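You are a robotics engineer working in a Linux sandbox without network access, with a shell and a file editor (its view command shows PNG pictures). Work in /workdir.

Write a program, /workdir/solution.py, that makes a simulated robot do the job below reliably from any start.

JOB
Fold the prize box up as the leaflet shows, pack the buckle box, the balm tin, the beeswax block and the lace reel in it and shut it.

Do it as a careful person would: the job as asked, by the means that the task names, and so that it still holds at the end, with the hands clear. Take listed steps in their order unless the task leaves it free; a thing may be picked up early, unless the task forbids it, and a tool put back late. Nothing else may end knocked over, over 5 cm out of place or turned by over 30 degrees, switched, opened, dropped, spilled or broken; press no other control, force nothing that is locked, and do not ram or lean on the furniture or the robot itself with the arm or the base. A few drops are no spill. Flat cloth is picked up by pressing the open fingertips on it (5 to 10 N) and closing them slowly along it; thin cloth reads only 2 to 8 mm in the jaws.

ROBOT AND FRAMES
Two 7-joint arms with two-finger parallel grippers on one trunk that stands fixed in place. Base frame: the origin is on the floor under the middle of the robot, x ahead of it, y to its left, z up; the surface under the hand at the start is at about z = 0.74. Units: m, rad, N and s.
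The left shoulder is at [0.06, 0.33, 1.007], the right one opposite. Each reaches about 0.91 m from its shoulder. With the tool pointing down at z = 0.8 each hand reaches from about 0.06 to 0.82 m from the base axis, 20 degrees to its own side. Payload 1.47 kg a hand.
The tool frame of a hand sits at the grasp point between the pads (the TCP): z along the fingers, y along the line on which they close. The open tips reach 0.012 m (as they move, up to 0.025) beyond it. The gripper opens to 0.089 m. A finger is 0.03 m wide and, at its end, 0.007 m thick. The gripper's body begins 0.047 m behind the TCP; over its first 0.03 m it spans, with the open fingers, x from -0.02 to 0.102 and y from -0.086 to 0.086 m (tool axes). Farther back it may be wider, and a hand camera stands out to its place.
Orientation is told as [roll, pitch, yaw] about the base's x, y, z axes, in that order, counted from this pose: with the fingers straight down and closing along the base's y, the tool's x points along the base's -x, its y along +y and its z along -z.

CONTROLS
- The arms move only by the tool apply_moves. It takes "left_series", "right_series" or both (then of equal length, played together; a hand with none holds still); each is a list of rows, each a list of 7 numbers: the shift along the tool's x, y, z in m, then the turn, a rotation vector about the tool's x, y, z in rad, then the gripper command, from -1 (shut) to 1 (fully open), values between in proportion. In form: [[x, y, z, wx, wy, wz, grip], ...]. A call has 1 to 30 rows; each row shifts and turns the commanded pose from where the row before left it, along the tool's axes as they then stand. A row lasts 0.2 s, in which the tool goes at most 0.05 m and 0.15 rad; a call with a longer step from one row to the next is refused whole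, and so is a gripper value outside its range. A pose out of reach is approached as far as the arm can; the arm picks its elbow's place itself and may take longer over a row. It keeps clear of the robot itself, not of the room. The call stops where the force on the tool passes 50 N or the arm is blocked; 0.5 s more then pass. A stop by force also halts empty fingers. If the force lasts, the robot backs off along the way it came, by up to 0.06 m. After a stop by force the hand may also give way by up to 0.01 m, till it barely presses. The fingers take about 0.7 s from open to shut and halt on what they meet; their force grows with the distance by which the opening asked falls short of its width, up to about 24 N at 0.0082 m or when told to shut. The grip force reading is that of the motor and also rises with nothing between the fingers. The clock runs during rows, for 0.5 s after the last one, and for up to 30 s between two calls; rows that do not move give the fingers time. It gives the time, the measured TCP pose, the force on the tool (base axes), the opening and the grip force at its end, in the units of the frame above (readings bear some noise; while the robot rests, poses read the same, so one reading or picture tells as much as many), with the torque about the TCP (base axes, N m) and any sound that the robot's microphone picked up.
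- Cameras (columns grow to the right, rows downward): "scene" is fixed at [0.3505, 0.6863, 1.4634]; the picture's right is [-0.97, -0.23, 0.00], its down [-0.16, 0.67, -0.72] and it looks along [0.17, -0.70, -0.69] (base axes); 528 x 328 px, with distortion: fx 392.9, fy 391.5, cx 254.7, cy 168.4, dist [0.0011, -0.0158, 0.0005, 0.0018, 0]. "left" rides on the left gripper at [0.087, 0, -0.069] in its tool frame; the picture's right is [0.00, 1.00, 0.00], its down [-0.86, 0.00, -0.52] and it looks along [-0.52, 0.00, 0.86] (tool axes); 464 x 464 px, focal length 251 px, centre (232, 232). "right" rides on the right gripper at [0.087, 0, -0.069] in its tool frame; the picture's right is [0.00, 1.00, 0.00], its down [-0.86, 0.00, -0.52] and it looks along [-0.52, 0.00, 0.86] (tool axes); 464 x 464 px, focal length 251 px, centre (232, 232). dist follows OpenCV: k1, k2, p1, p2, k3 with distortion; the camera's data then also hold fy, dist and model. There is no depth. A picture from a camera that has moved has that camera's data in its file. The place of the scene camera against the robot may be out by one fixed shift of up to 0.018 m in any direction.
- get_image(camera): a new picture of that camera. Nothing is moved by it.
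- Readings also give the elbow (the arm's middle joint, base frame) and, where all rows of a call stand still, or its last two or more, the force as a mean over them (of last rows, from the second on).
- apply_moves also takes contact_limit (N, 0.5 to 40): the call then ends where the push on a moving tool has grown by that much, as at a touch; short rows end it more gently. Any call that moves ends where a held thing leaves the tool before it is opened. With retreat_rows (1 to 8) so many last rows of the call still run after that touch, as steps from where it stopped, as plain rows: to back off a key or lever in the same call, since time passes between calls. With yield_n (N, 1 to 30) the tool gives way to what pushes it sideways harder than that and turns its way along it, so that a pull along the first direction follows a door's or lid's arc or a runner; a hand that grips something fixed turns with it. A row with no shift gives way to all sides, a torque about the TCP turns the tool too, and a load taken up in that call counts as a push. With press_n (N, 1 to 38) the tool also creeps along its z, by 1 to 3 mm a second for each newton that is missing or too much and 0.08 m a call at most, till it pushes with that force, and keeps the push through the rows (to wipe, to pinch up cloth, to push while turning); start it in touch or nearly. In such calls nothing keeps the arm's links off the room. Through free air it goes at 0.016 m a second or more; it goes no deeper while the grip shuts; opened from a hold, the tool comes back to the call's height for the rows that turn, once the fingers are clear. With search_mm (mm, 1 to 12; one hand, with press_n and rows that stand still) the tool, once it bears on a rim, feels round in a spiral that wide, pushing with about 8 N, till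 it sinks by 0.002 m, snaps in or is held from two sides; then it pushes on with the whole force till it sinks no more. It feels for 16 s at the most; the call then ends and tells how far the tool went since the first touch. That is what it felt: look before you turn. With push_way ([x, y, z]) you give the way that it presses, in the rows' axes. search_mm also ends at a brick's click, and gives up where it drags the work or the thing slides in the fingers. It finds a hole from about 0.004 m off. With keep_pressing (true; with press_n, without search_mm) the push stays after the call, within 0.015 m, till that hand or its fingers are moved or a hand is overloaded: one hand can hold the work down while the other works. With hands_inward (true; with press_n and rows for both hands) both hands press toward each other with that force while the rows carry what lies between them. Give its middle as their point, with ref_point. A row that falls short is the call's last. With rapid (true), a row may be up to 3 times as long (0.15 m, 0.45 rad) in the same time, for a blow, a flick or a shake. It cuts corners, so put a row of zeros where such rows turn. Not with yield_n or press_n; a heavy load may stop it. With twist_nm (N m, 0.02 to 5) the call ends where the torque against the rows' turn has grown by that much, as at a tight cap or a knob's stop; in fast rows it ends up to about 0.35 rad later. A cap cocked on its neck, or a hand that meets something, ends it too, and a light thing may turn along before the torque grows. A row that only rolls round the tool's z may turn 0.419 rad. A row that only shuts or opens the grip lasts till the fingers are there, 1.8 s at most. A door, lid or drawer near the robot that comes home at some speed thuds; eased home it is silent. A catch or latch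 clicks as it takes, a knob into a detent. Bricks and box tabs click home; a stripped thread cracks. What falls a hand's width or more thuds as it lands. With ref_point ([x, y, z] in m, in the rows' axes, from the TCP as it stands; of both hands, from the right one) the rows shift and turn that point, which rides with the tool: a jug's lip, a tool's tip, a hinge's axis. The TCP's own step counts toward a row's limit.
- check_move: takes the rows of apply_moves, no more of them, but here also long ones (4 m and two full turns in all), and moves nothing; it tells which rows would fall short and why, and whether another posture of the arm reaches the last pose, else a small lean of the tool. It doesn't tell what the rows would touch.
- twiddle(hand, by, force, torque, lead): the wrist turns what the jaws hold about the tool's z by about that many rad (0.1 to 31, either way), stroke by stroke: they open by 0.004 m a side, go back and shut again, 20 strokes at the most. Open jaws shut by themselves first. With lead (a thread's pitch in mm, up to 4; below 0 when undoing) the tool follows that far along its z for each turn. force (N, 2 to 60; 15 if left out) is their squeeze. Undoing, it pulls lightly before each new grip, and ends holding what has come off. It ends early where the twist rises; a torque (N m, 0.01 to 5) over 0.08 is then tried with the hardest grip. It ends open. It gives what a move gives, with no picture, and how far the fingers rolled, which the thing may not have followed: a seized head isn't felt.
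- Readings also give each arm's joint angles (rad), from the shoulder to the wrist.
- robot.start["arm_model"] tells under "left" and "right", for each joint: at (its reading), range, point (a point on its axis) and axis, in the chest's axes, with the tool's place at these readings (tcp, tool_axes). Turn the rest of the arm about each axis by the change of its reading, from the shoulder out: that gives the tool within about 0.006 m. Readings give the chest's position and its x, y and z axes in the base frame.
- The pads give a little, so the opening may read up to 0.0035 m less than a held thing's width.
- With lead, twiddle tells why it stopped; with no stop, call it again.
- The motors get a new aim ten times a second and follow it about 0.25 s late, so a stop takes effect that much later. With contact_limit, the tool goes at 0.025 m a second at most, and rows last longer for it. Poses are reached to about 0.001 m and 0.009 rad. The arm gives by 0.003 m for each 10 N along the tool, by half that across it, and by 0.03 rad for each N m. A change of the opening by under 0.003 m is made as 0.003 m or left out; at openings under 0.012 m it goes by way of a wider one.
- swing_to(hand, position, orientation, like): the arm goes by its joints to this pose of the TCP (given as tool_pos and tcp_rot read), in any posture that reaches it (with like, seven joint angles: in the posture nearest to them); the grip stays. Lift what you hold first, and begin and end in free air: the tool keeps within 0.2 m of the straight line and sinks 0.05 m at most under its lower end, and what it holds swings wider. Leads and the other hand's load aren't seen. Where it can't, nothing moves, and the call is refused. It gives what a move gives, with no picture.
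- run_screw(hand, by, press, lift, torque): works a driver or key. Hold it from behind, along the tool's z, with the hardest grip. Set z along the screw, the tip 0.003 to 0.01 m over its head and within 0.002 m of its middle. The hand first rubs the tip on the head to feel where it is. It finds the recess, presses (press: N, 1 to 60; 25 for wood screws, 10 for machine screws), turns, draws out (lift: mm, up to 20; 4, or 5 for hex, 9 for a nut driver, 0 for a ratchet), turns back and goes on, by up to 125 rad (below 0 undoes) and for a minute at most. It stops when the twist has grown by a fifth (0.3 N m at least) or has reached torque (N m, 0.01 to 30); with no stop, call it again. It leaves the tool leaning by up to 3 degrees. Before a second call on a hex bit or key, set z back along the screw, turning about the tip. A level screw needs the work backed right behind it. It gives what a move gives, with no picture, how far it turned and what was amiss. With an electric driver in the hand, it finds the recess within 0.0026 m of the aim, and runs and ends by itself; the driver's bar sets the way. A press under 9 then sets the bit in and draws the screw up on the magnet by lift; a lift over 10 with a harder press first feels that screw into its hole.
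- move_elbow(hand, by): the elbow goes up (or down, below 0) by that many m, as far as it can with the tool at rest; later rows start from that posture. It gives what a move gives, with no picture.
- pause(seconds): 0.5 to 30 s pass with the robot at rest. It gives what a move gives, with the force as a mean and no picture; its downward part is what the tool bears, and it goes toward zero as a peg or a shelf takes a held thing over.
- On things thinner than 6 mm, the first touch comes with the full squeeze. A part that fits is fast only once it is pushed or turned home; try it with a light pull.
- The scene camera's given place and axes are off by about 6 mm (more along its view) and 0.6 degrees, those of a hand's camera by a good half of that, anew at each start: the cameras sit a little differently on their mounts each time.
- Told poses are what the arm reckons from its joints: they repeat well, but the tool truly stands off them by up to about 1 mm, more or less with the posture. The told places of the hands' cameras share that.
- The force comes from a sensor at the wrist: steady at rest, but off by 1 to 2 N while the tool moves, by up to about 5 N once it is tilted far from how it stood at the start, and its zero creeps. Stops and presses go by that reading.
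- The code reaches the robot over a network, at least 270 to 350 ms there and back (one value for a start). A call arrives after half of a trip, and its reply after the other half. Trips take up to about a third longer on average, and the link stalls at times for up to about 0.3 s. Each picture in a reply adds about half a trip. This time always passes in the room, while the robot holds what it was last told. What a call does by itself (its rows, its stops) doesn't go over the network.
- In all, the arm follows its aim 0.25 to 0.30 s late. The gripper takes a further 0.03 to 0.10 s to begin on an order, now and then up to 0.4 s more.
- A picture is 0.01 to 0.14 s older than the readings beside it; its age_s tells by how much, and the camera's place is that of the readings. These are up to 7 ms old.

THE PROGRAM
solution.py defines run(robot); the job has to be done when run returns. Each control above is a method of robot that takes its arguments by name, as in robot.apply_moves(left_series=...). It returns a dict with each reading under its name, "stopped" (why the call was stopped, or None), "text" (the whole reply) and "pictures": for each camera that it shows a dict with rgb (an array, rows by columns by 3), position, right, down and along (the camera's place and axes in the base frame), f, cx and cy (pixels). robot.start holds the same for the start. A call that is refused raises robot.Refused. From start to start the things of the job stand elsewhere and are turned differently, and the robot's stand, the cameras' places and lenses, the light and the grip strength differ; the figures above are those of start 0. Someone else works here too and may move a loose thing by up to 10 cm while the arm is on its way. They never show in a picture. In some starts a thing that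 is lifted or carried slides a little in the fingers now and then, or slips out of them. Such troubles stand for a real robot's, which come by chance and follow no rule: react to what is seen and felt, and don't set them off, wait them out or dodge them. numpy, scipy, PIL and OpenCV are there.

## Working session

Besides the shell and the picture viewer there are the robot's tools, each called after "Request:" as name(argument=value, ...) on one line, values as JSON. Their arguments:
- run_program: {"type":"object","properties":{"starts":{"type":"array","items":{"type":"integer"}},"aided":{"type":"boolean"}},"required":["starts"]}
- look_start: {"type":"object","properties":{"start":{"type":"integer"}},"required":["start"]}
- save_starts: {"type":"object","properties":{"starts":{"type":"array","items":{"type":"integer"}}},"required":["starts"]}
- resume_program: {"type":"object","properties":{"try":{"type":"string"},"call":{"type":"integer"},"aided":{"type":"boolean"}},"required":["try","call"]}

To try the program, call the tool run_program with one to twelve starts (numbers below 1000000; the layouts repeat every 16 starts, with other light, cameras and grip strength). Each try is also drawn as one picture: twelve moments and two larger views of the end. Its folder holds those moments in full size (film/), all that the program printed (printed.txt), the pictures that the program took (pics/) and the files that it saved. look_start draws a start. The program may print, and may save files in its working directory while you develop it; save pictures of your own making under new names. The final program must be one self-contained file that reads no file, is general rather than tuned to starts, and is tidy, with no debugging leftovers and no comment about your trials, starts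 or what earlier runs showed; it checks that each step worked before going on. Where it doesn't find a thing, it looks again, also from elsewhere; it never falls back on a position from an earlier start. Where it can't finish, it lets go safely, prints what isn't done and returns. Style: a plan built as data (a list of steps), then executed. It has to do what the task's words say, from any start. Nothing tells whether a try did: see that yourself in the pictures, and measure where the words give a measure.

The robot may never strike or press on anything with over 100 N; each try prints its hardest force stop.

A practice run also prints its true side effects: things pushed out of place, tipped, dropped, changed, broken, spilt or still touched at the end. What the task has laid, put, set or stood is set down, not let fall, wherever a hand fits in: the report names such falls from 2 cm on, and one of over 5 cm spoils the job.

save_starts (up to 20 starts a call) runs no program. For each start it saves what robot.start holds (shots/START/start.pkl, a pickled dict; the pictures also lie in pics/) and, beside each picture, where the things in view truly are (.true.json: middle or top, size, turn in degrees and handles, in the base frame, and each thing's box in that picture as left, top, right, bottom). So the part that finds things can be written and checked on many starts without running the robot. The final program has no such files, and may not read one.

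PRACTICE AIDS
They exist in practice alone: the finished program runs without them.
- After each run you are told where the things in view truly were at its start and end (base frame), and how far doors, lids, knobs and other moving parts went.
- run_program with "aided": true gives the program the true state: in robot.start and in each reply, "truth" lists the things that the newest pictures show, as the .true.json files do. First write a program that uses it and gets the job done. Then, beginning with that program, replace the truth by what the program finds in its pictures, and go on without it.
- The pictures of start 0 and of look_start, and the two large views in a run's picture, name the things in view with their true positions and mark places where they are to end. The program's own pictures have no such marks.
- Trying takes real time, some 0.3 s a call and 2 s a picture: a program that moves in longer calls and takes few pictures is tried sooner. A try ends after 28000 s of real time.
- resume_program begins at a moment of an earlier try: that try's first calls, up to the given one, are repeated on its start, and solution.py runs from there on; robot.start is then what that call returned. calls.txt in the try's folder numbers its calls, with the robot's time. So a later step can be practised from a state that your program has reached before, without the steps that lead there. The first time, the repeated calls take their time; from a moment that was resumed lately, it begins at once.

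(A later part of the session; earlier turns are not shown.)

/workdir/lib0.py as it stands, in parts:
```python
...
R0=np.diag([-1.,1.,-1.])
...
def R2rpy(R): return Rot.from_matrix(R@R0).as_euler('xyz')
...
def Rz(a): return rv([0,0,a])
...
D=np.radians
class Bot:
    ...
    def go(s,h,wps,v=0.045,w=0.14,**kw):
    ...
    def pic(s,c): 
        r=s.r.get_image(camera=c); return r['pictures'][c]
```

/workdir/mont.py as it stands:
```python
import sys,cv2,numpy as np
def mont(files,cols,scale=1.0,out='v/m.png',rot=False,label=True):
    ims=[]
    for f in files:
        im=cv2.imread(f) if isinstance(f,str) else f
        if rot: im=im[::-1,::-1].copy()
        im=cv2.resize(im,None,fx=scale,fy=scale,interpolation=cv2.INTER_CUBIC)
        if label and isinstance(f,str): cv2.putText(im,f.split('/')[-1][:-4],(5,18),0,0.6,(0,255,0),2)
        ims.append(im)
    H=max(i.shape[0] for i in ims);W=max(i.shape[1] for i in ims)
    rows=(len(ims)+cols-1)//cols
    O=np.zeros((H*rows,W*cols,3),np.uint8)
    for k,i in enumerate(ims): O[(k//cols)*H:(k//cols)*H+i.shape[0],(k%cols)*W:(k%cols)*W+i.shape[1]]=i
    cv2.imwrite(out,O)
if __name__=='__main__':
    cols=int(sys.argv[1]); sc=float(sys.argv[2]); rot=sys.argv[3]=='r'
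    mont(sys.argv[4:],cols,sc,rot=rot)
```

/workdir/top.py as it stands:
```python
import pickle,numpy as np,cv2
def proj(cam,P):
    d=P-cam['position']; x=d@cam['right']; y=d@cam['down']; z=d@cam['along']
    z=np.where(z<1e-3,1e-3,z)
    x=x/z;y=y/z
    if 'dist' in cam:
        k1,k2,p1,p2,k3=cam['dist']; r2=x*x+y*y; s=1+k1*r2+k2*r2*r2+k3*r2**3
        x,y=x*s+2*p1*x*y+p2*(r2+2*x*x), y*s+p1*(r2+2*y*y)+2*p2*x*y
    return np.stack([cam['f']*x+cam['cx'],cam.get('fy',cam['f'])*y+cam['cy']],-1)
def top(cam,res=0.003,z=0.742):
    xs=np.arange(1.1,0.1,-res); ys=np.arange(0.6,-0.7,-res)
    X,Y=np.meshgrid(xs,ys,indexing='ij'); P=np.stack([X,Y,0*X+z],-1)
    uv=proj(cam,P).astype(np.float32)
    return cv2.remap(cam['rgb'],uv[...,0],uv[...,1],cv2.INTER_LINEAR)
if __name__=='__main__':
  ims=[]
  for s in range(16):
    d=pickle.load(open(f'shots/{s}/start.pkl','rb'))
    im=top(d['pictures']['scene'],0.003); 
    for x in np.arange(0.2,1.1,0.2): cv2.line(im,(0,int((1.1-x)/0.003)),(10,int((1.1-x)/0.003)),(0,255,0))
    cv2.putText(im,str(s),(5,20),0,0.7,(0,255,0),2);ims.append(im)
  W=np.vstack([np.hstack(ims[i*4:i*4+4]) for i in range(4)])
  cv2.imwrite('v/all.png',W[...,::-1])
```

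View /workdir/v/m.png

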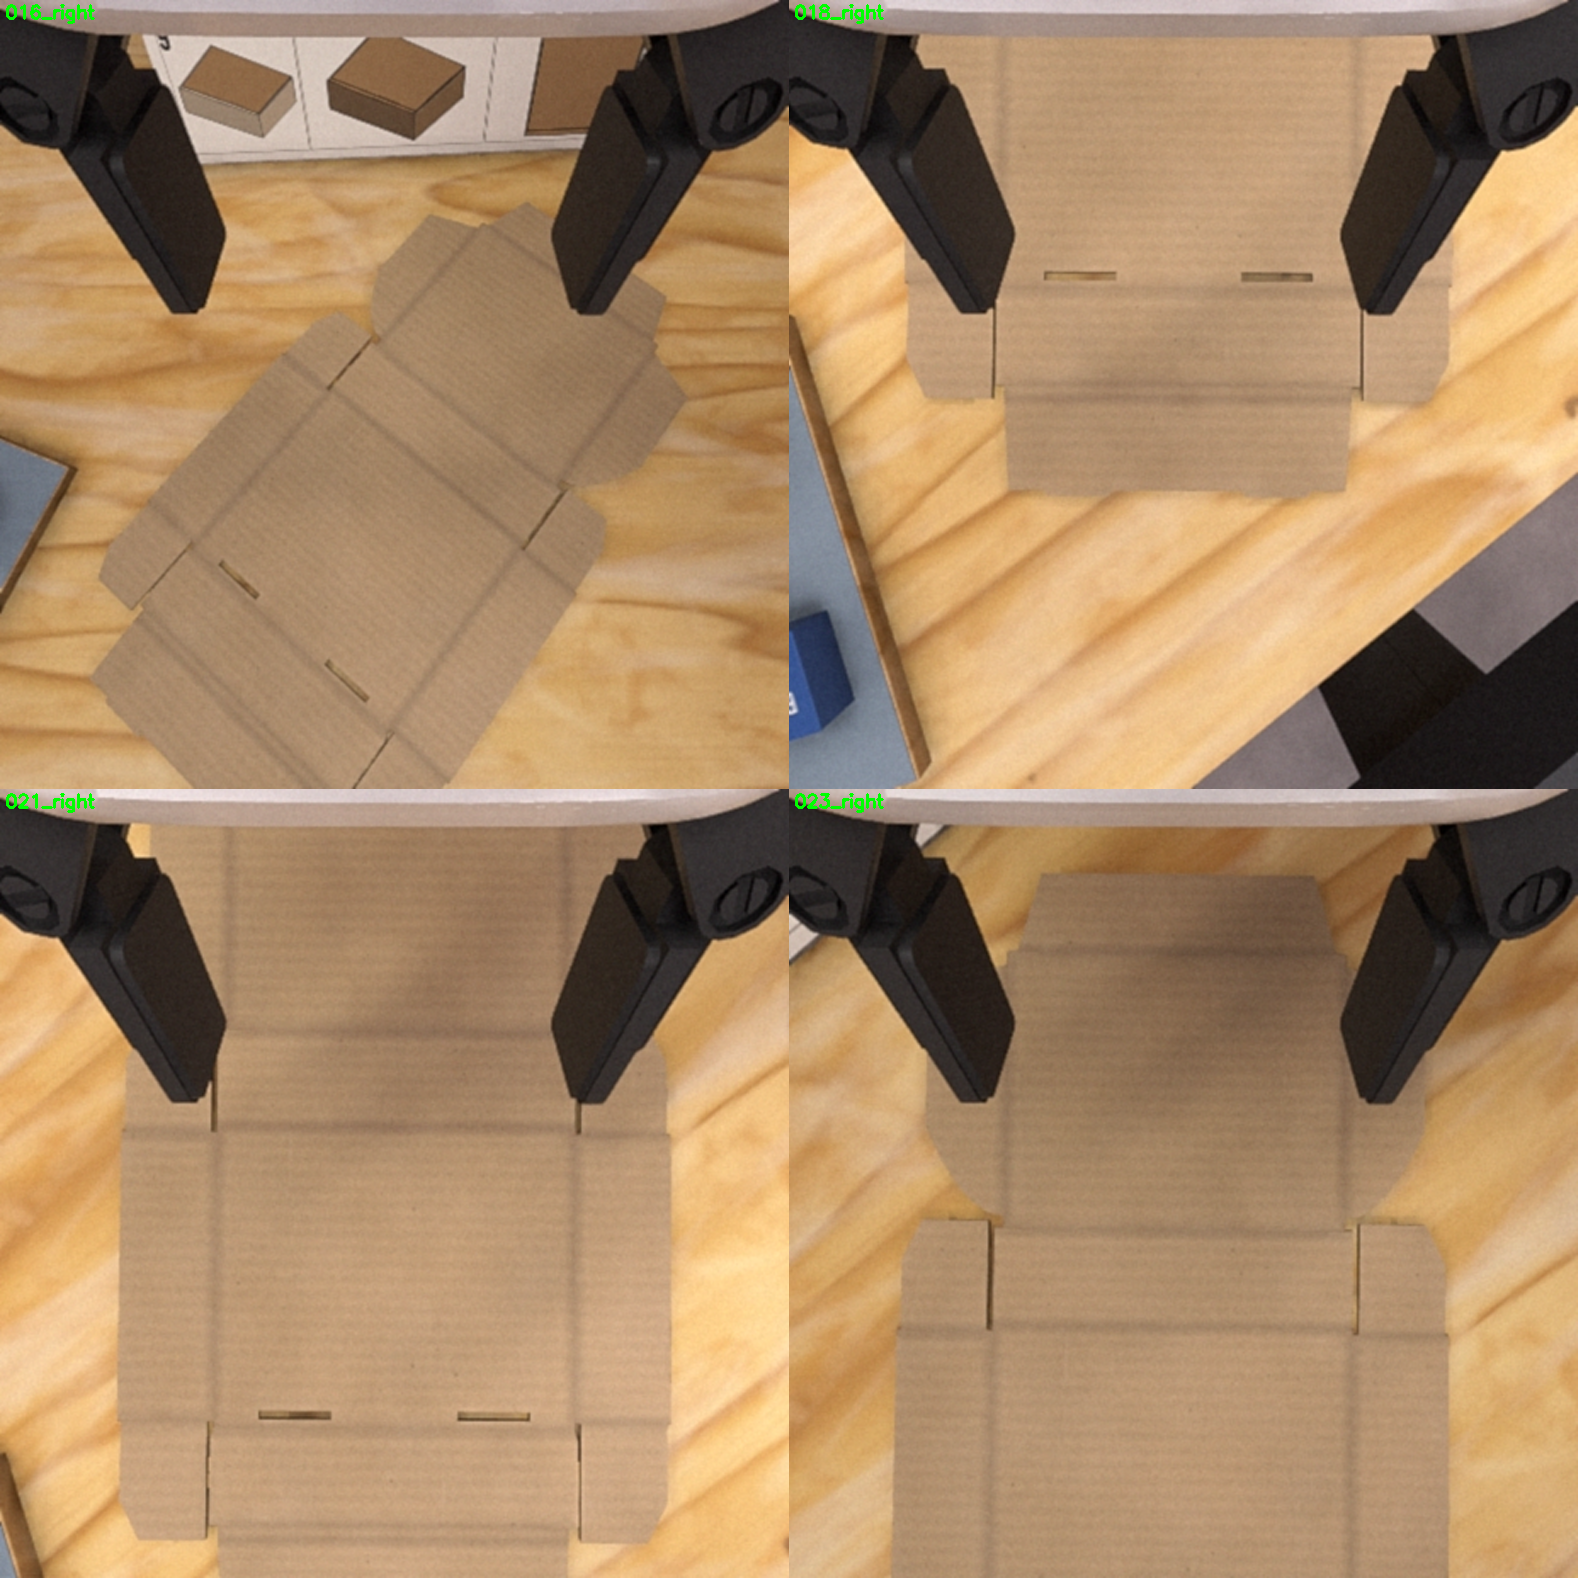

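View /workdir/v/leaf.png

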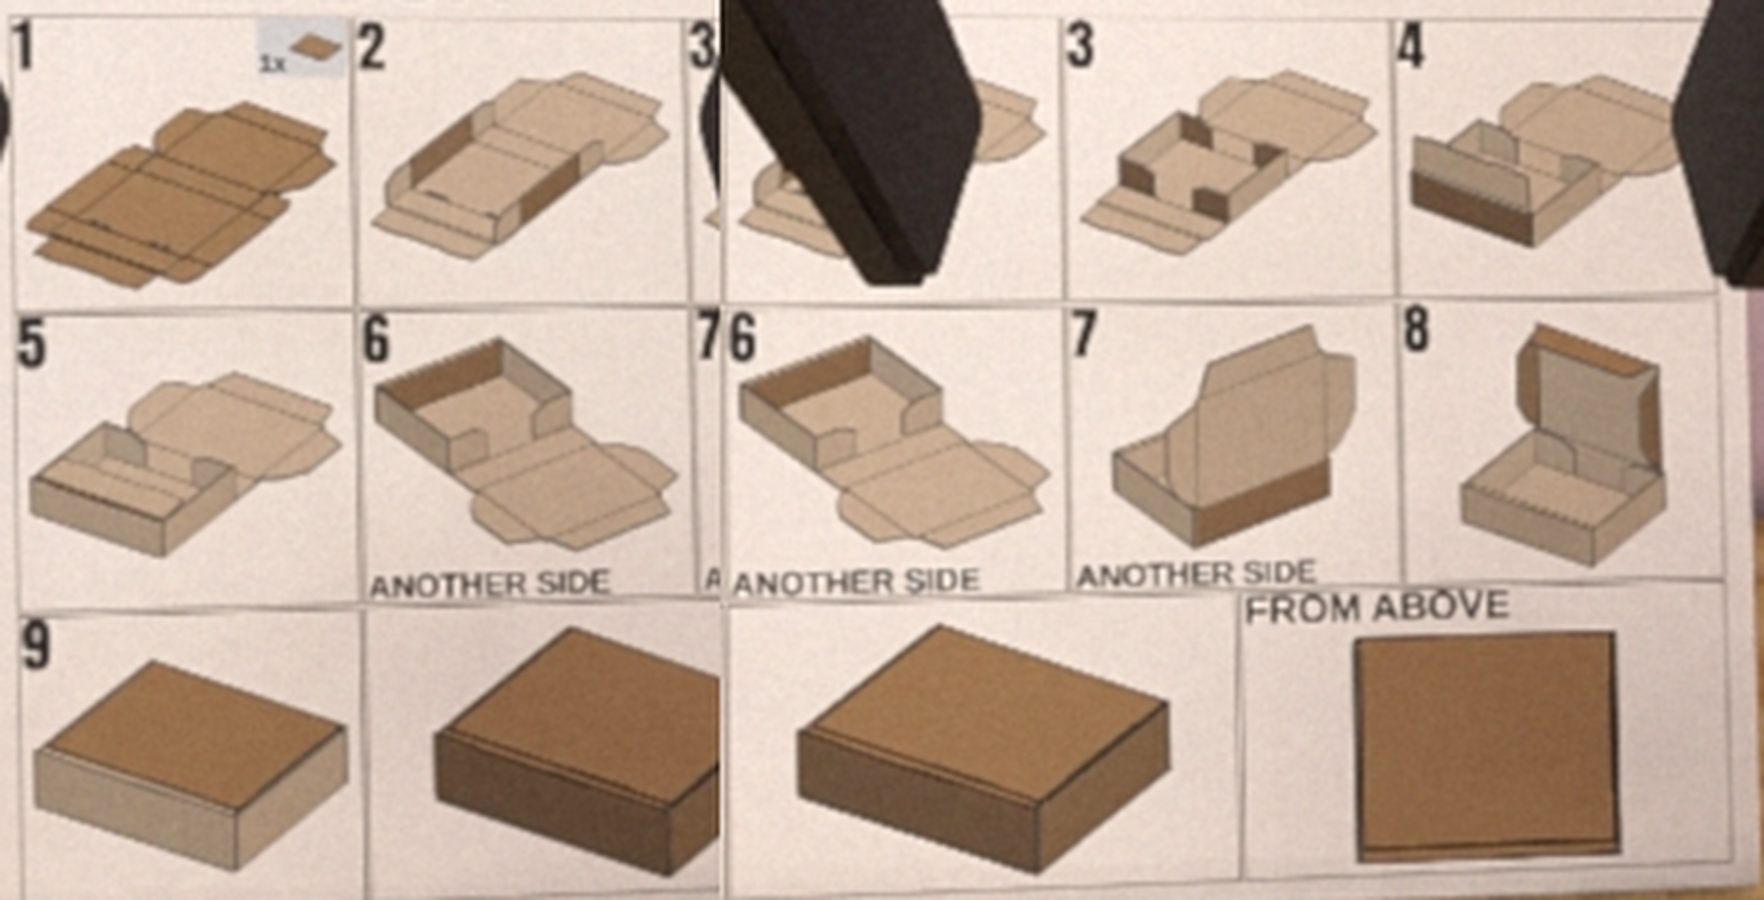

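```bash
cd /workdir; cat > rect.py <<'E'
import json,cv2,numpy as np,sys
from top import proj
def load(f):
    c=json.load(open(f[:-4]+'.json'))
    c={k:(np.array(v) if isinstance(v,list) else v) for k,v in c.items()}
    c['rgb']=cv2.imread(f)[...,::-1].copy(); return c
def rect(cam,c,yaw,z=0.743,res=0.00035,xr=(-.16,.16),yr=(-.2,.33),grid=True):
    xs=np.arange(xr[0],xr[1],res); ys=np.arange(yr[1],yr[0],-res)
    X,Y=np.meshgrid(xs,ys); ca,sa=np.cos(yaw),np.sin(yaw)
    P=np.stack([c[0]+ca*X-sa*Y,c[1]+sa*X+ca*Y,0*X+z],-1)
    uv=proj(cam,P).astype(np.float32)
    im=cv2.remap(cam['rgb'],uv[...,0],uv[...,1],cv2.INTER_CUBIC)
    if grid:
        for x in np.arange(-.16,.16,.01):
            for y in np.arange(-.2,.33,.01):
                p=(int(round((x-xr[0])/res)),int(round((yr[1]-y)/res)))
                big=abs(round(x*100))%5==0 and abs(round(y*100))%5==0
                cv2.circle(im,p,2 if big else 1,(255,0,0) if big else (0,0,255),-1)
                if big: cv2.putText(im,f'{x*1000:.0f},{y*1000:.0f}',(p[0]+3,p[1]-3),0,0.4,(0,90,0),1)
    return im
if __name__=='__main__':
    ims=[rect(load(f'runs/002_start0/pics/{n}_right.png'),(0.5335,-0.0995),np.radians(-129.2)) for n in('021','023')]
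    cv2.imwrite('v/m.png',np.hstack(ims)[...,::-1])
E
python3 rect.py; python3 - <<'E'
import json,glob,numpy as np
acc={}
for s in range(16):
    T={}
    for f in glob.glob(f'/workdir/shots/{s}/pics/*.true.json'):
        for t in json.load(open(f))['things']: T[t['name']]=t
    b=T['prize box']; c=np.array(b['centre']); 
    d=np.array(T['prize box back wall']['centre'])-np.array(T['prize box inner wall']['centre']); a=np.arctan2(d[1],d[0])-np.pi/2
    R=np.array([[np.cos(a),np.sin(a),0],[-np.sin(a),np.cos(a),0],[0,0,1]])
    for k,t in T.items():
        if k.startswith('prize box'):
            for q in ('centre','pivot','top'):
                if q in t: acc.setdefault((k,q),[]).append(R@(np.array(t[q])-c))
            if 'handles' in t: acc.setdefault((k,'h'),[]).append(R@(np.array(t['handles'][0])-c))
for k in sorted(acc): print(k,len(acc[k]),np.round(np.mean(acc[k],0)*1000,1),np.round(np.std(acc[k],0)*1000,1))
E
```

```text
Traceback (most recent call last):
  File "<stdin>", line 8, in <module>
KeyError: 'prize box inner wall'
```

View /workdir/v/m.png

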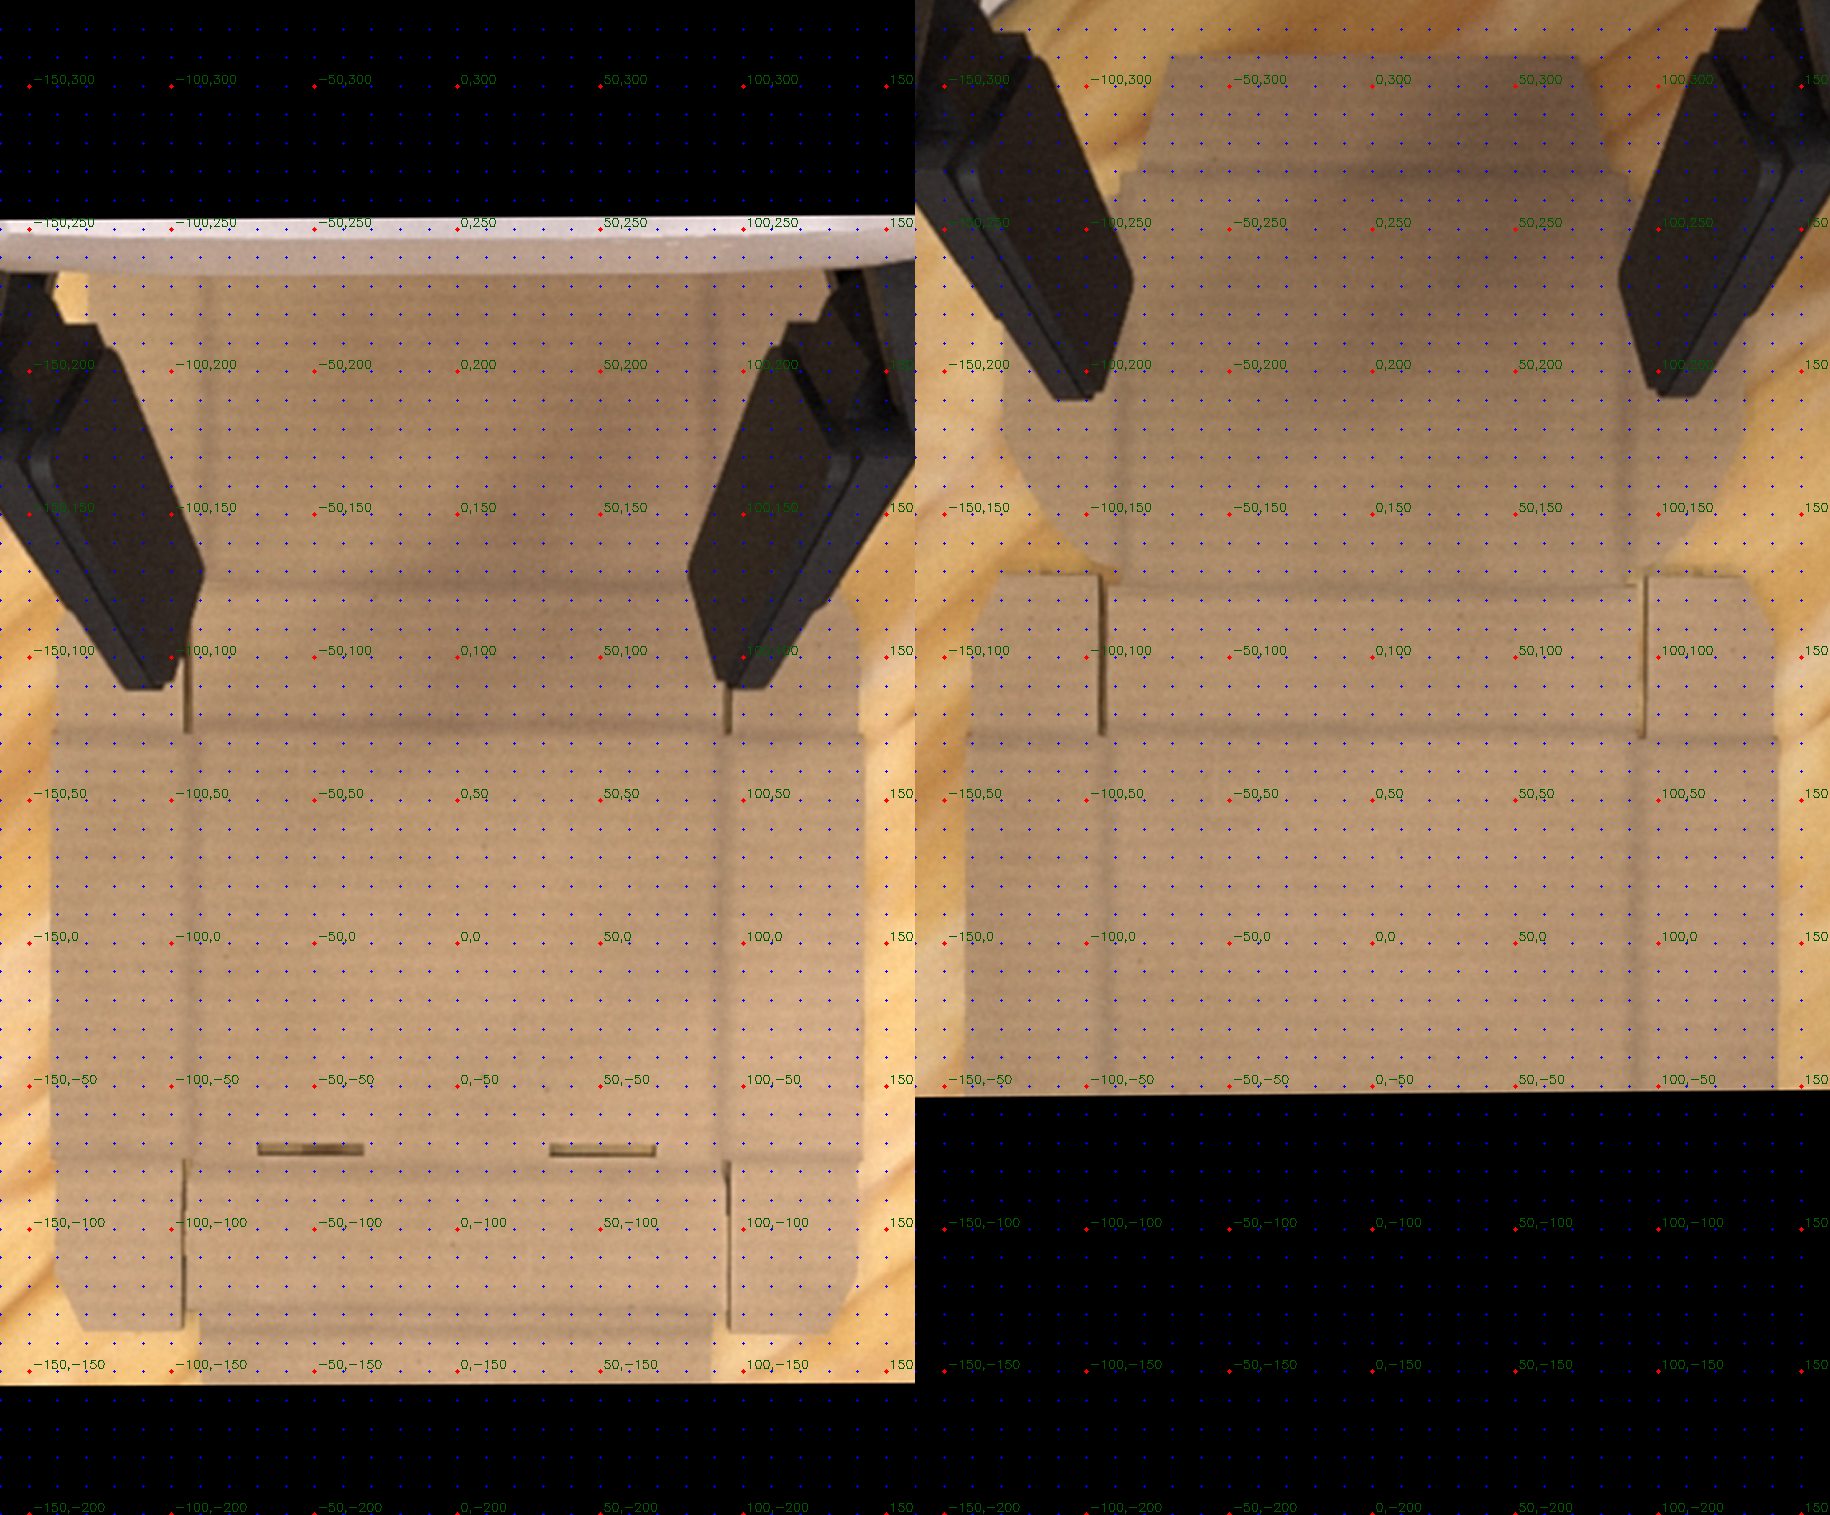

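```bash
cd /workdir; python3 - <<'E'
import json,glob,numpy as np
acc={}
for s in range(16):
    T={}
    for f in glob.glob(f'/workdir/shots/{s}/pics/*.true.json'):
        for t in json.load(open(f))['things']: T[t['name']]=t
    b=T['prize box']; c=np.array(b['centre']); 
    if 'prize box inner wall' not in T or 'prize box back wall' not in T: continue
    d=np.array(T['prize box back wall']['centre'])-np.array(T['prize box inner wall']['centre']); a=np.arctan2(d[1],d[0])-np.pi/2
    R=np.array([[np.cos(a),np.sin(a),0],[-np.sin(a),np.cos(a),0],[0,0,1]])
    for k,t in T.items():
        if k.startswith('prize box'):
            for q in ('centre','pivot','top'):
                if q in t: acc.setdefault((k,q),[]).append(R@(np.array(t[q])-c))
            if 'handles' in t: acc.setdefault((k,'h'),[]).append(R@(np.array(t['handles'][0])-c))
for k in sorted(acc): print(k,len(acc[k]),np.round(np.mean(acc[k],0)*1000,1),np.round(np.std(acc[k],0)*1000,1))
E
```

```text
('prize box', 'centre') 11 [0. 0. 0.] [0. 0. 0.]
('prize box back wall', 'centre') 11 [ -0.  101.3   0. ] [0.5 0.5 0. ]
('prize box back wall', 'pivot') 11 [-0.1 76.5  0. ] [0.3 0.4 0. ]
('prize box front wall', 'centre') 11 [  -0.  -101.1    0. ] [0.5 0.4 0. ]
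('prize box front wall', 'pivot') 11 [ -0.  -76.6   0. ] [0.6 0.3 0. ]
('prize box inner wall', 'centre') 11 [  -0.  -156.6    0. ] [0.5 0.4 0. ]
('prize box inner wall', 'h') 11 [  -0.  -172.5    0. ] [0.5 0.4 0. ]
('prize box inner wall', 'pivot') 11 [ 1.000e-01 -1.322e+02  0.000e+00] [0.5 0.4 0. ]
('prize box inside', 'top') 11 [-0.   1.8  2. ] [0.5 0.5 0. ]
('prize box left back ear', 'centre') 5 [-115.9  100.8    0. ] [0.4 0.4 0. ]
('prize box left back ear', 'h') 5 [-106.2  121.9    0. ] [0.5 0.3 0. ]
('prize box left back ear', 'pivot') 5 [-116.8   73.1    0. ] [0.3 0.6 0. ]
('prize box left front ear', 'centre') 9 [-115.9 -102.4    0. ] [0.6 0.4 0. ]
('prize box left front ear', 'h') 9 [-106.1 -125.     0. ] [0.4 0.4 0. ]
('prize box left front ear', 'pivot') 9 [-116.5  -73.2    0. ] [0.3 0.4 0. ]
('prize box left side', 'centre') 11 [-1.16e+02  1.00e-01  0.00e+00] [0.6 0.4 0. ]
('prize box left side', 'pivot') 11 [-91.4   0.2   0. ] [0.4 0.3 0. ]
('prize box lid', 'centre') 1 [ -0.8 197.4   0. ] [0. 0. 0.]
('prize box lid', 'pivot') 1 [ -0.5 125.9   0. ] [0. 0. 0.]
('prize box right back ear', 'centre') 10 [116.  100.9   0. ] [0.3 0.5 0. ]
('prize box right back ear', 'h') 10 [111.7 121.8   0. ] [0.5 0.5 0. ]
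('prize box right back ear', 'pivot') 10 [116.8  73.4   0. ] [0.3 0.4 0. ]
('prize box right front ear', 'centre') 11 [ 116.  -102.3    0. ] [0.5 0.5 0. ]
('prize box right front ear', 'h') 11 [ 111.9 -125.1    0. ] [0.5 0.5 0. ]
('prize box right front ear', 'pivot') 11 [116.7 -73.1   0. ] [0.6 0.4 0. ]
('prize box right lid wing', 'centre') 2 [105.5 200.5   0. ] [0.8 0.5 0. ]
('prize box right lid wing', 'h') 2 [120.  211.5   0. ] [0.2 0.5 0. ]
('prize box right lid wing', 'pivot') 2 [ 87.  197.6   0. ] [0.5 0.8 0. ]
('prize box right side', 'centre') 11 [1.162e+02 1.000e-01 0.000e+00] [0.3 0.6 0. ]
('prize box right side', 'pivot') 11 [91.5 -0.   0. ] [0.5 0.4 0. ]
('prize box wall top', 'centre') 11 [-1.00e-01 -1.29e+02  0.00e+00] [0.6 0.5 0. ]
('prize box wall top', 'pivot') 11 [ 1.000e-01 -1.255e+02  0.000e+00] [0.5 0.4 0. ]
```

View /workdir/runs/002_start0/film.png

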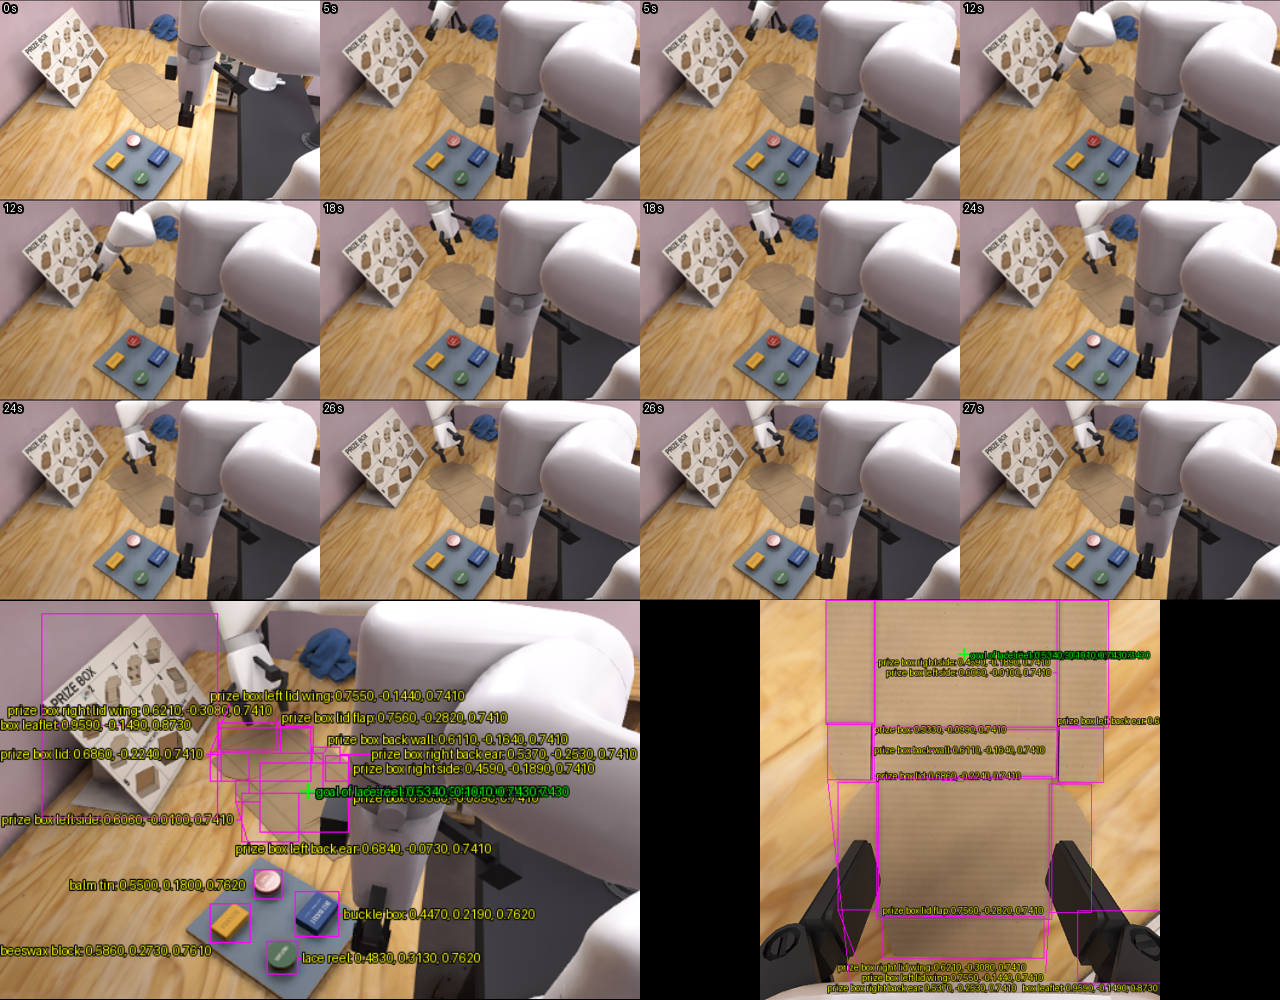

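```bash
cd /workdir; cat > e2.py <<'E'
import time
def lookR(d,up=(0,0,1)):
    """tool rotation whose camera looks along d"""
    d=np.array(d,float);d/=np.linalg.norm(d); r=np.cross(np.array(up,float),d); r/=np.linalg.norm(r); dn=np.cross(d,r)
    C=np.array([[0,1,0],[-0.8562,0,-0.5166],[-0.5166,0,0.8562]]).T
    return np.array([r,dn,d]).T@C.T
def run(robot):
    b=Bot(robot)
    t=time.time()
    b.go('right',[((0.45,-0.12,0.93),R0)])
    Rl=lookR((0,-1,-0.25))
    print(R2rpy(Rl))
    cam=np.array([0.45,0.17,1.05])
    b.go('left',[(cam-Rl@np.array([0.087,0,-0.069]),Rl)])
    b.pic('left')
    b.go('right',[(None,Rz(D(90))@R0)])
    b.pic('left')
    b.go('right',[(None,None,0),(None,None,0)])
    b.pic('left')
    b.go('right',[(None,None,-1),(None,None,-1)])
    b.pic('left')
    b.go('right',[(None,Rz(D(45))@R0)])
    b.pic('left')
    b.pic('right')
    b.go('right',[((0.45,-0.36,0.93),R0)])
    for g in(-1,-0.5,0,0.5,1):
        b.go('right',[((0.45,-0.36,0.78),R0,g)]*3)
        b.go('right',[((0.45,-0.36,0.74),R0,g)],v=0.002,contact_limit=3)
        print(g,b.last['right_tool_pos'],b.last['right_ft_force'],b.last['right_width'])
        print([ (t['name'],t.get('now')) for t in b.last['truth']][:3])
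    b.go('right',[((0.45,-0.36,0.80),R0,-1)]*3)
    print(robot.check_move(right_series=[[0,0.5,0,0,0,0,-1]])['text'])
    print('real',time.time()-t)
E
cat lib0.py e2.py > solution.py
```

```text
(no output)
```

Request:
run_program(starts=[11], aided=true)

```text
start 11: the program ran to its end; ended at 48 s after 25 calls; force stops 0; side effects: none; picture: runs/003_start11/film.png
truly, at the start (base frame, m): prize box middle [0.411, -0.125, 0.741], turned -90.0 degrees; buckle box middle [0.55, 0.165, 0.762], turned -147.0 degrees; prize box inside top [0.412, -0.125, 0.743], turned -90.0 degrees; balm tin middle [0.491, 0.258, 0.762], turned -147.0 degrees; beeswax block middle [0.406, 0.204, 0.761], turned -147.0 degrees; lace reel middle [0.466, 0.111, 0.762], turned -147.0 degrees; prize box back wall middle [0.512, -0.124, 0.741], turned to -0.0 degrees (shut 90.0, open 0.0); prize box left back ear middle [0.511, -0.008, 0.741], turned to 0.0 degrees (shut 90.0, open 0.0); prize box left side middle [0.41, -0.009, 0.741], turned to 0.0 degrees (shut 90.0, open 0.0); prize box lid middle [0.608, -0.124, 0.741], turned to 0.0 degrees (shut 90.0, open 0.0); prize box right back ear middle [0.512, -0.24, 0.741], turned to 0.0 degrees (shut 90.0, open 0.0); prize box right side middle [0.411, -0.241, 0.741], turned to 0.0 degrees (shut 90.0, open 0.0); prize box left lid wing middle [0.611, -0.018, 0.741], turned to 0.0 degrees (shut 90.0, open 0.0); prize box front wall middle [0.309, -0.125, 0.741], turned to -0.0 degrees (shut 90.0, open 0.0); prize box right lid wing middle [0.611, -0.23, 0.741], turned to 0.0 degrees (shut 90.0, open 0.0); small prize board middle [0.481, 0.18, 0.746], turned -147.0 degrees
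truly, at the end (base frame, m): prize box middle [0.411, -0.125, 0.741], turned -90.0 degrees; buckle box middle [0.55, 0.165, 0.762], turned -147.0 degrees; prize box inside top [0.412, -0.125, 0.743], turned -90.0 degrees; balm tin middle [0.491, 0.258, 0.762], turned -147.0 degrees; beeswax block middle [0.406, 0.204, 0.761], turned -147.0 degrees; lace reel middle [0.466, 0.111, 0.762], turned -147.0 degrees; prize box right side middle [0.411, -0.241, 0.741], turned to 0.0 degrees (shut 90.0, open 0.0); prize box right back ear middle [0.512, -0.24, 0.741], turned to 0.0 degrees (shut 90.0, open 0.0); prize box right front ear middle [0.309, -0.241, 0.741], turned to -0.0 degrees (shut 90.0, open 0.0); prize box right lid wing middle [0.611, -0.23, 0.741], turned to 0.0 degrees (shut 90.0, open 0.0); prize box back wall middle [0.512, -0.124, 0.741], turned to -0.0 degrees (shut 90.0, open 0.0); prize box front wall middle [0.309, -0.125, 0.741], turned to -0.0 degrees (shut 90.0, open 0.0); prize box lid middle [0.608, -0.124, 0.741], turned to 0.0 degrees (shut 90.0, open 0.0); prize box wall top middle [0.282, -0.125, 0.741], turned to -0.0 degrees (shut 90.0, open 0.0); prize box inner wall middle [0.254, -0.125, 0.741], turned to -0.0 degrees (shut 90.0, open 0.0); small prize board middle [0.481, 0.18, 0.746], turned -147.0 degrees
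truly, parts that move: prize box back wall turns from 90 (shut) to 0 (open) degrees: -0 at the start, -0 to -0 on the way, -0 at the end; prize box left back ear turns from 90 (shut) to 0 (open) degrees: 0 at the start, 0 to 0 on the way, 0 at the end; prize box left side turns from 90 (shut) to 0 (open) degrees: 0 at the start, 0 to 0 on the way, 0 at the end; prize box lid turns from 90 (shut) to 0 (open) degrees: 0 at the start, 0 to 0 on the way, 0 at the end; prize box right back ear turns from 90 (shut) to 0 (open) degrees: 0 at the start, 0 to 0 on the way, 0 at the end; prize box right side turns from 90 (shut) to 0 (open) degrees: 0 at the start, 0 to 0 on the way, 0 at the end; prize box left lid wing turns from 90 (shut) to 0 (open) degrees: 0 at the start, 0 to 0 on the way, 0 at the end; prize box front wall turns from 90 (shut) to 0 (open) degrees: -0 at the start, -0 to -0 on the way, -0 at the end
-0.2, -0.1] w 0.0 None
right t 23.3 err [1.  0.1 0.1] rot 0.5 F [0.0, 0.2, 0.2] w 0.0 None
right t 26.2 err [ 0.8  0.  24.4] rot 0.5 F [-0.3, 0.1, 0.4] w 0.0 stopped in row 10 (right hand): the force on the tool changed by as much as was asked; the commanded pose now lies on the row's line, as far along as the tool got
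-1 [0.4508, -0.36, 0.7644] [-0.3, 0.1, 0.4] 0.0
[('prize box', None), ('buckle box', None), ('prize box inside', None)]
right t 27.7 err [-0.4  0.5 -0.3] rot 0.4 F [0.0, 0.2, -0.1] w 0.0221 None
right t 30.6 err [ 0.   0.5 25.2] rot 0.4 F [-0.1, 0.3, 0.5] w 0.0221 stopped in row 10 (right hand): the force on the tool changed by as much as was asked; the commanded pose now lies on the row's line, as far along as the tool got
-0.5 [0.45, -0.3595, 0.7652] [-0.1, 0.3, 0.5] 0.0221
[('prize box', None), ('buckle box', None), ('prize box inside', None)]
right t 32.1 err [-0.1 -0.4 -0.3] rot 0.2 F [0.0, 0.1, -0.1] w 0.0449 None
right t 35.1 err [ 0.2 -0.7 23.3] rot 0.2 F [-0.1, 0.2, 0.3] w 0.0449 stopped in row 11 (right hand): the force on the tool changed by as much as was asked; the commanded pose now lies on the row's line, as far along as the tool got
0 [0.4502, -0.3607, 0.7633] [-0.1, 0.2, 0.3] 0.0449
[('prize box', None), ('buckle box', None), ('prize box inside', None)]
right t 36.7 err [-0.5  0.   0. ] rot 0.2 F [0.1, 0.3, -0.2] w 0.0667 None
right t 40.1 err [ 0.  -0.1 19.4] rot 0.2 F [-0.2, 0.2, 0.3] w 0.0667 stopped in row 13 (right hand): the force on the tool changed by as much as was asked; the commanded pose now lies on the row's line, as far along as the tool got
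0.5 [0.45, -0.3601, 0.7594] [-0.2, 0.2, 0.3] 0.0667
[('prize box', None), ('buckle box', None), ('prize box inside', None)]
right t 41.6 err [-0.4  0.3  0. ] rot 0.3 F [-0.3, 0.0, -0.2] w 0.0888 None
right t 45.8 err [-0.4  0.3 12.2] rot 0.3 F [-0.5, 0.0, 0.4] w 0.0888 stopped in row 17 (right hand): the force on the tool changed by as much as was asked; the commanded pose now lies on the row's line, as far along as the tool got
1 [0.4496, -0.3597, 0.7522] [-0.5, 0.0, 0.4] 0.0888
[('prize box', None), ('buckle box', None), ('prize box inside', None)]
right t 47.5 err [-0.1  0.4  0.3] rot 0.4 F [0.2, -0.1, 0.1] w 0.0 None
right hand would fall short: row 1 (row 1: the arm would meet the other arm; short by 0.074 m and 0.0 rad; no clear posture reaches the last pose from here; it does with the tool turned by [0.367, 0.367, 0.0] rad about the base axes)
real 75.10879397392273
```

```bash
cd /workdir; R=$(ls -d runs/* | tail -1); cat $R/printed.txt; python3 mont.py 3 1.3 n $(ls $R/pics/*.png | grep -v 000_)
```

```text
right t 1.1 err [-0.5 -0.1  1.1] rot 0.3 F [-0.7, 0.1, 0.1] w 0.0888 None
[-4.44089210e-16 -7.82928524e-01 -1.57079633e+00]
left t 5.2 err [-7.3 23.9 -0.6] rot 13.5 F [-0.2, 0.1, -0.1] w 0.0888 None
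right t 10.8 err [-0.1  0.1  0. ] rot 12.5 F [-0.2, 0.4, 0.2] w 0.0888 None
right t 13.1 err [-0.1 -0.1  0. ] rot 12.6 F [-0.2, 0.4, 0.0] w 0.0444 None
right t 15.4 err [-0.1 -0.1  0. ] rot 12.6 F [-0.2, 0.4, 0.1] w 0.0 None
right t 18.0 err [-0.1  0.1  0. ] rot 12.7 F [0.1, 0.2, 0.0] w 0.0 None
right t 21.2 err [-53.3   5.2   0.1] rot 12.9 F [-0.4, -0.2, -0.1] w 0.0 None
right t 23.3 err [1.  0.1 0.1] rot 0.5 F [0.0, 0.2, 0.2] w 0.0 None
right t 26.2 err [ 0.8  0.  24.4] rot 0.5 F [-0.3, 0.1, 0.4] w 0.0 stopped in row 10 (right hand): the force on the tool changed by as much as was asked; the commanded pose now lies on the row's line, as far along as the tool got
-1 [0.4508, -0.36, 0.7644] [-0.3, 0.1, 0.4] 0.0
[('prize box', None), ('buckle box', None), ('prize box inside', None)]
right t 27.7 err [-0.4  0.5 -0.3] rot 0.4 F [0.0, 0.2, -0.1] w 0.0221 None
right t 30.6 err [ 0.   0.5 25.2] rot 0.4 F [-0.1, 0.3, 0.5] w 0.0221 stopped in row 10 (right hand): the force on the tool changed by as much as was asked; the commanded pose now lies on the row's line, as far along as the tool got
-0.5 [0.45, -0.3595, 0.7652] [-0.1, 0.3, 0.5] 0.0221
[('prize box', None), ('buckle box', None), ('prize box inside', None)]
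right t 32.1 err [-0.1 -0.4 -0.3] rot 0.2 F [0.0, 0.1, -0.1] w 0.0449 None
right t 35.1 err [ 0.2 -0.7 23.3] rot 0.2 F [-0.1, 0.2, 0.3] w 0.0449 stopped in row 11 (right hand): the force on the tool changed by as much as was asked; the commanded pose now lies on the row's line, as far along as the tool got
0 [0.4502, -0.3607, 0.7633] [-0.1, 0.2, 0.3] 0.0449
[('prize box', None), ('buckle box', None), ('prize box inside', None)]
right t 36.7 err [-0.5  0.   0. ] rot 0.2 F [0.1, 0.3, -0.2] w 0.0667 None
right t 40.1 err [ 0.  -0.1 19.4] rot 0.2 F [-0.2, 0.2, 0.3] w 0.0667 stopped in row 13 (right hand): the force on the tool changed by as much as was asked; the commanded pose now lies on the row's line, as far along as the tool got
0.5 [0.45, -0.3601, 0.7594] [-0.2, 0.2, 0.3] 0.0667
[('prize box', None), ('buckle box', None), ('prize box inside', None)]
right t 41.6 err [-0.4  0.3  0. ] rot 0.3 F [-0.3, 0.0, -0.2] w 0.0888 None
right t 45.8 err [-0.4  0.3 12.2] rot 0.3 F [-0.5, 0.0, 0.4] w 0.0888 stopped in row 17 (right hand): the force on the tool changed by as much as was asked; the commanded pose now lies on the row's line, as far along as the tool got
1 [0.4496, -0.3597, 0.7522] [-0.5, 0.0, 0.4] 0.0888
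[('prize box', None), ('buckle box', None), ('prize box inside', None)]
right t 47.5 err [-0.1  0.4  0.3] rot 0.4 F [0.2, -0.1, 0.1] w 0.0 None
right hand would fall short: row 1 (row 1: the arm would meet the other arm; short by 0.074 m and 0.0 rad; no clear posture reaches the last pose from here; it does with the tool turned by [0.367, 0.367, 0.0] rad about the base axes)
real 75.10879397392273
```

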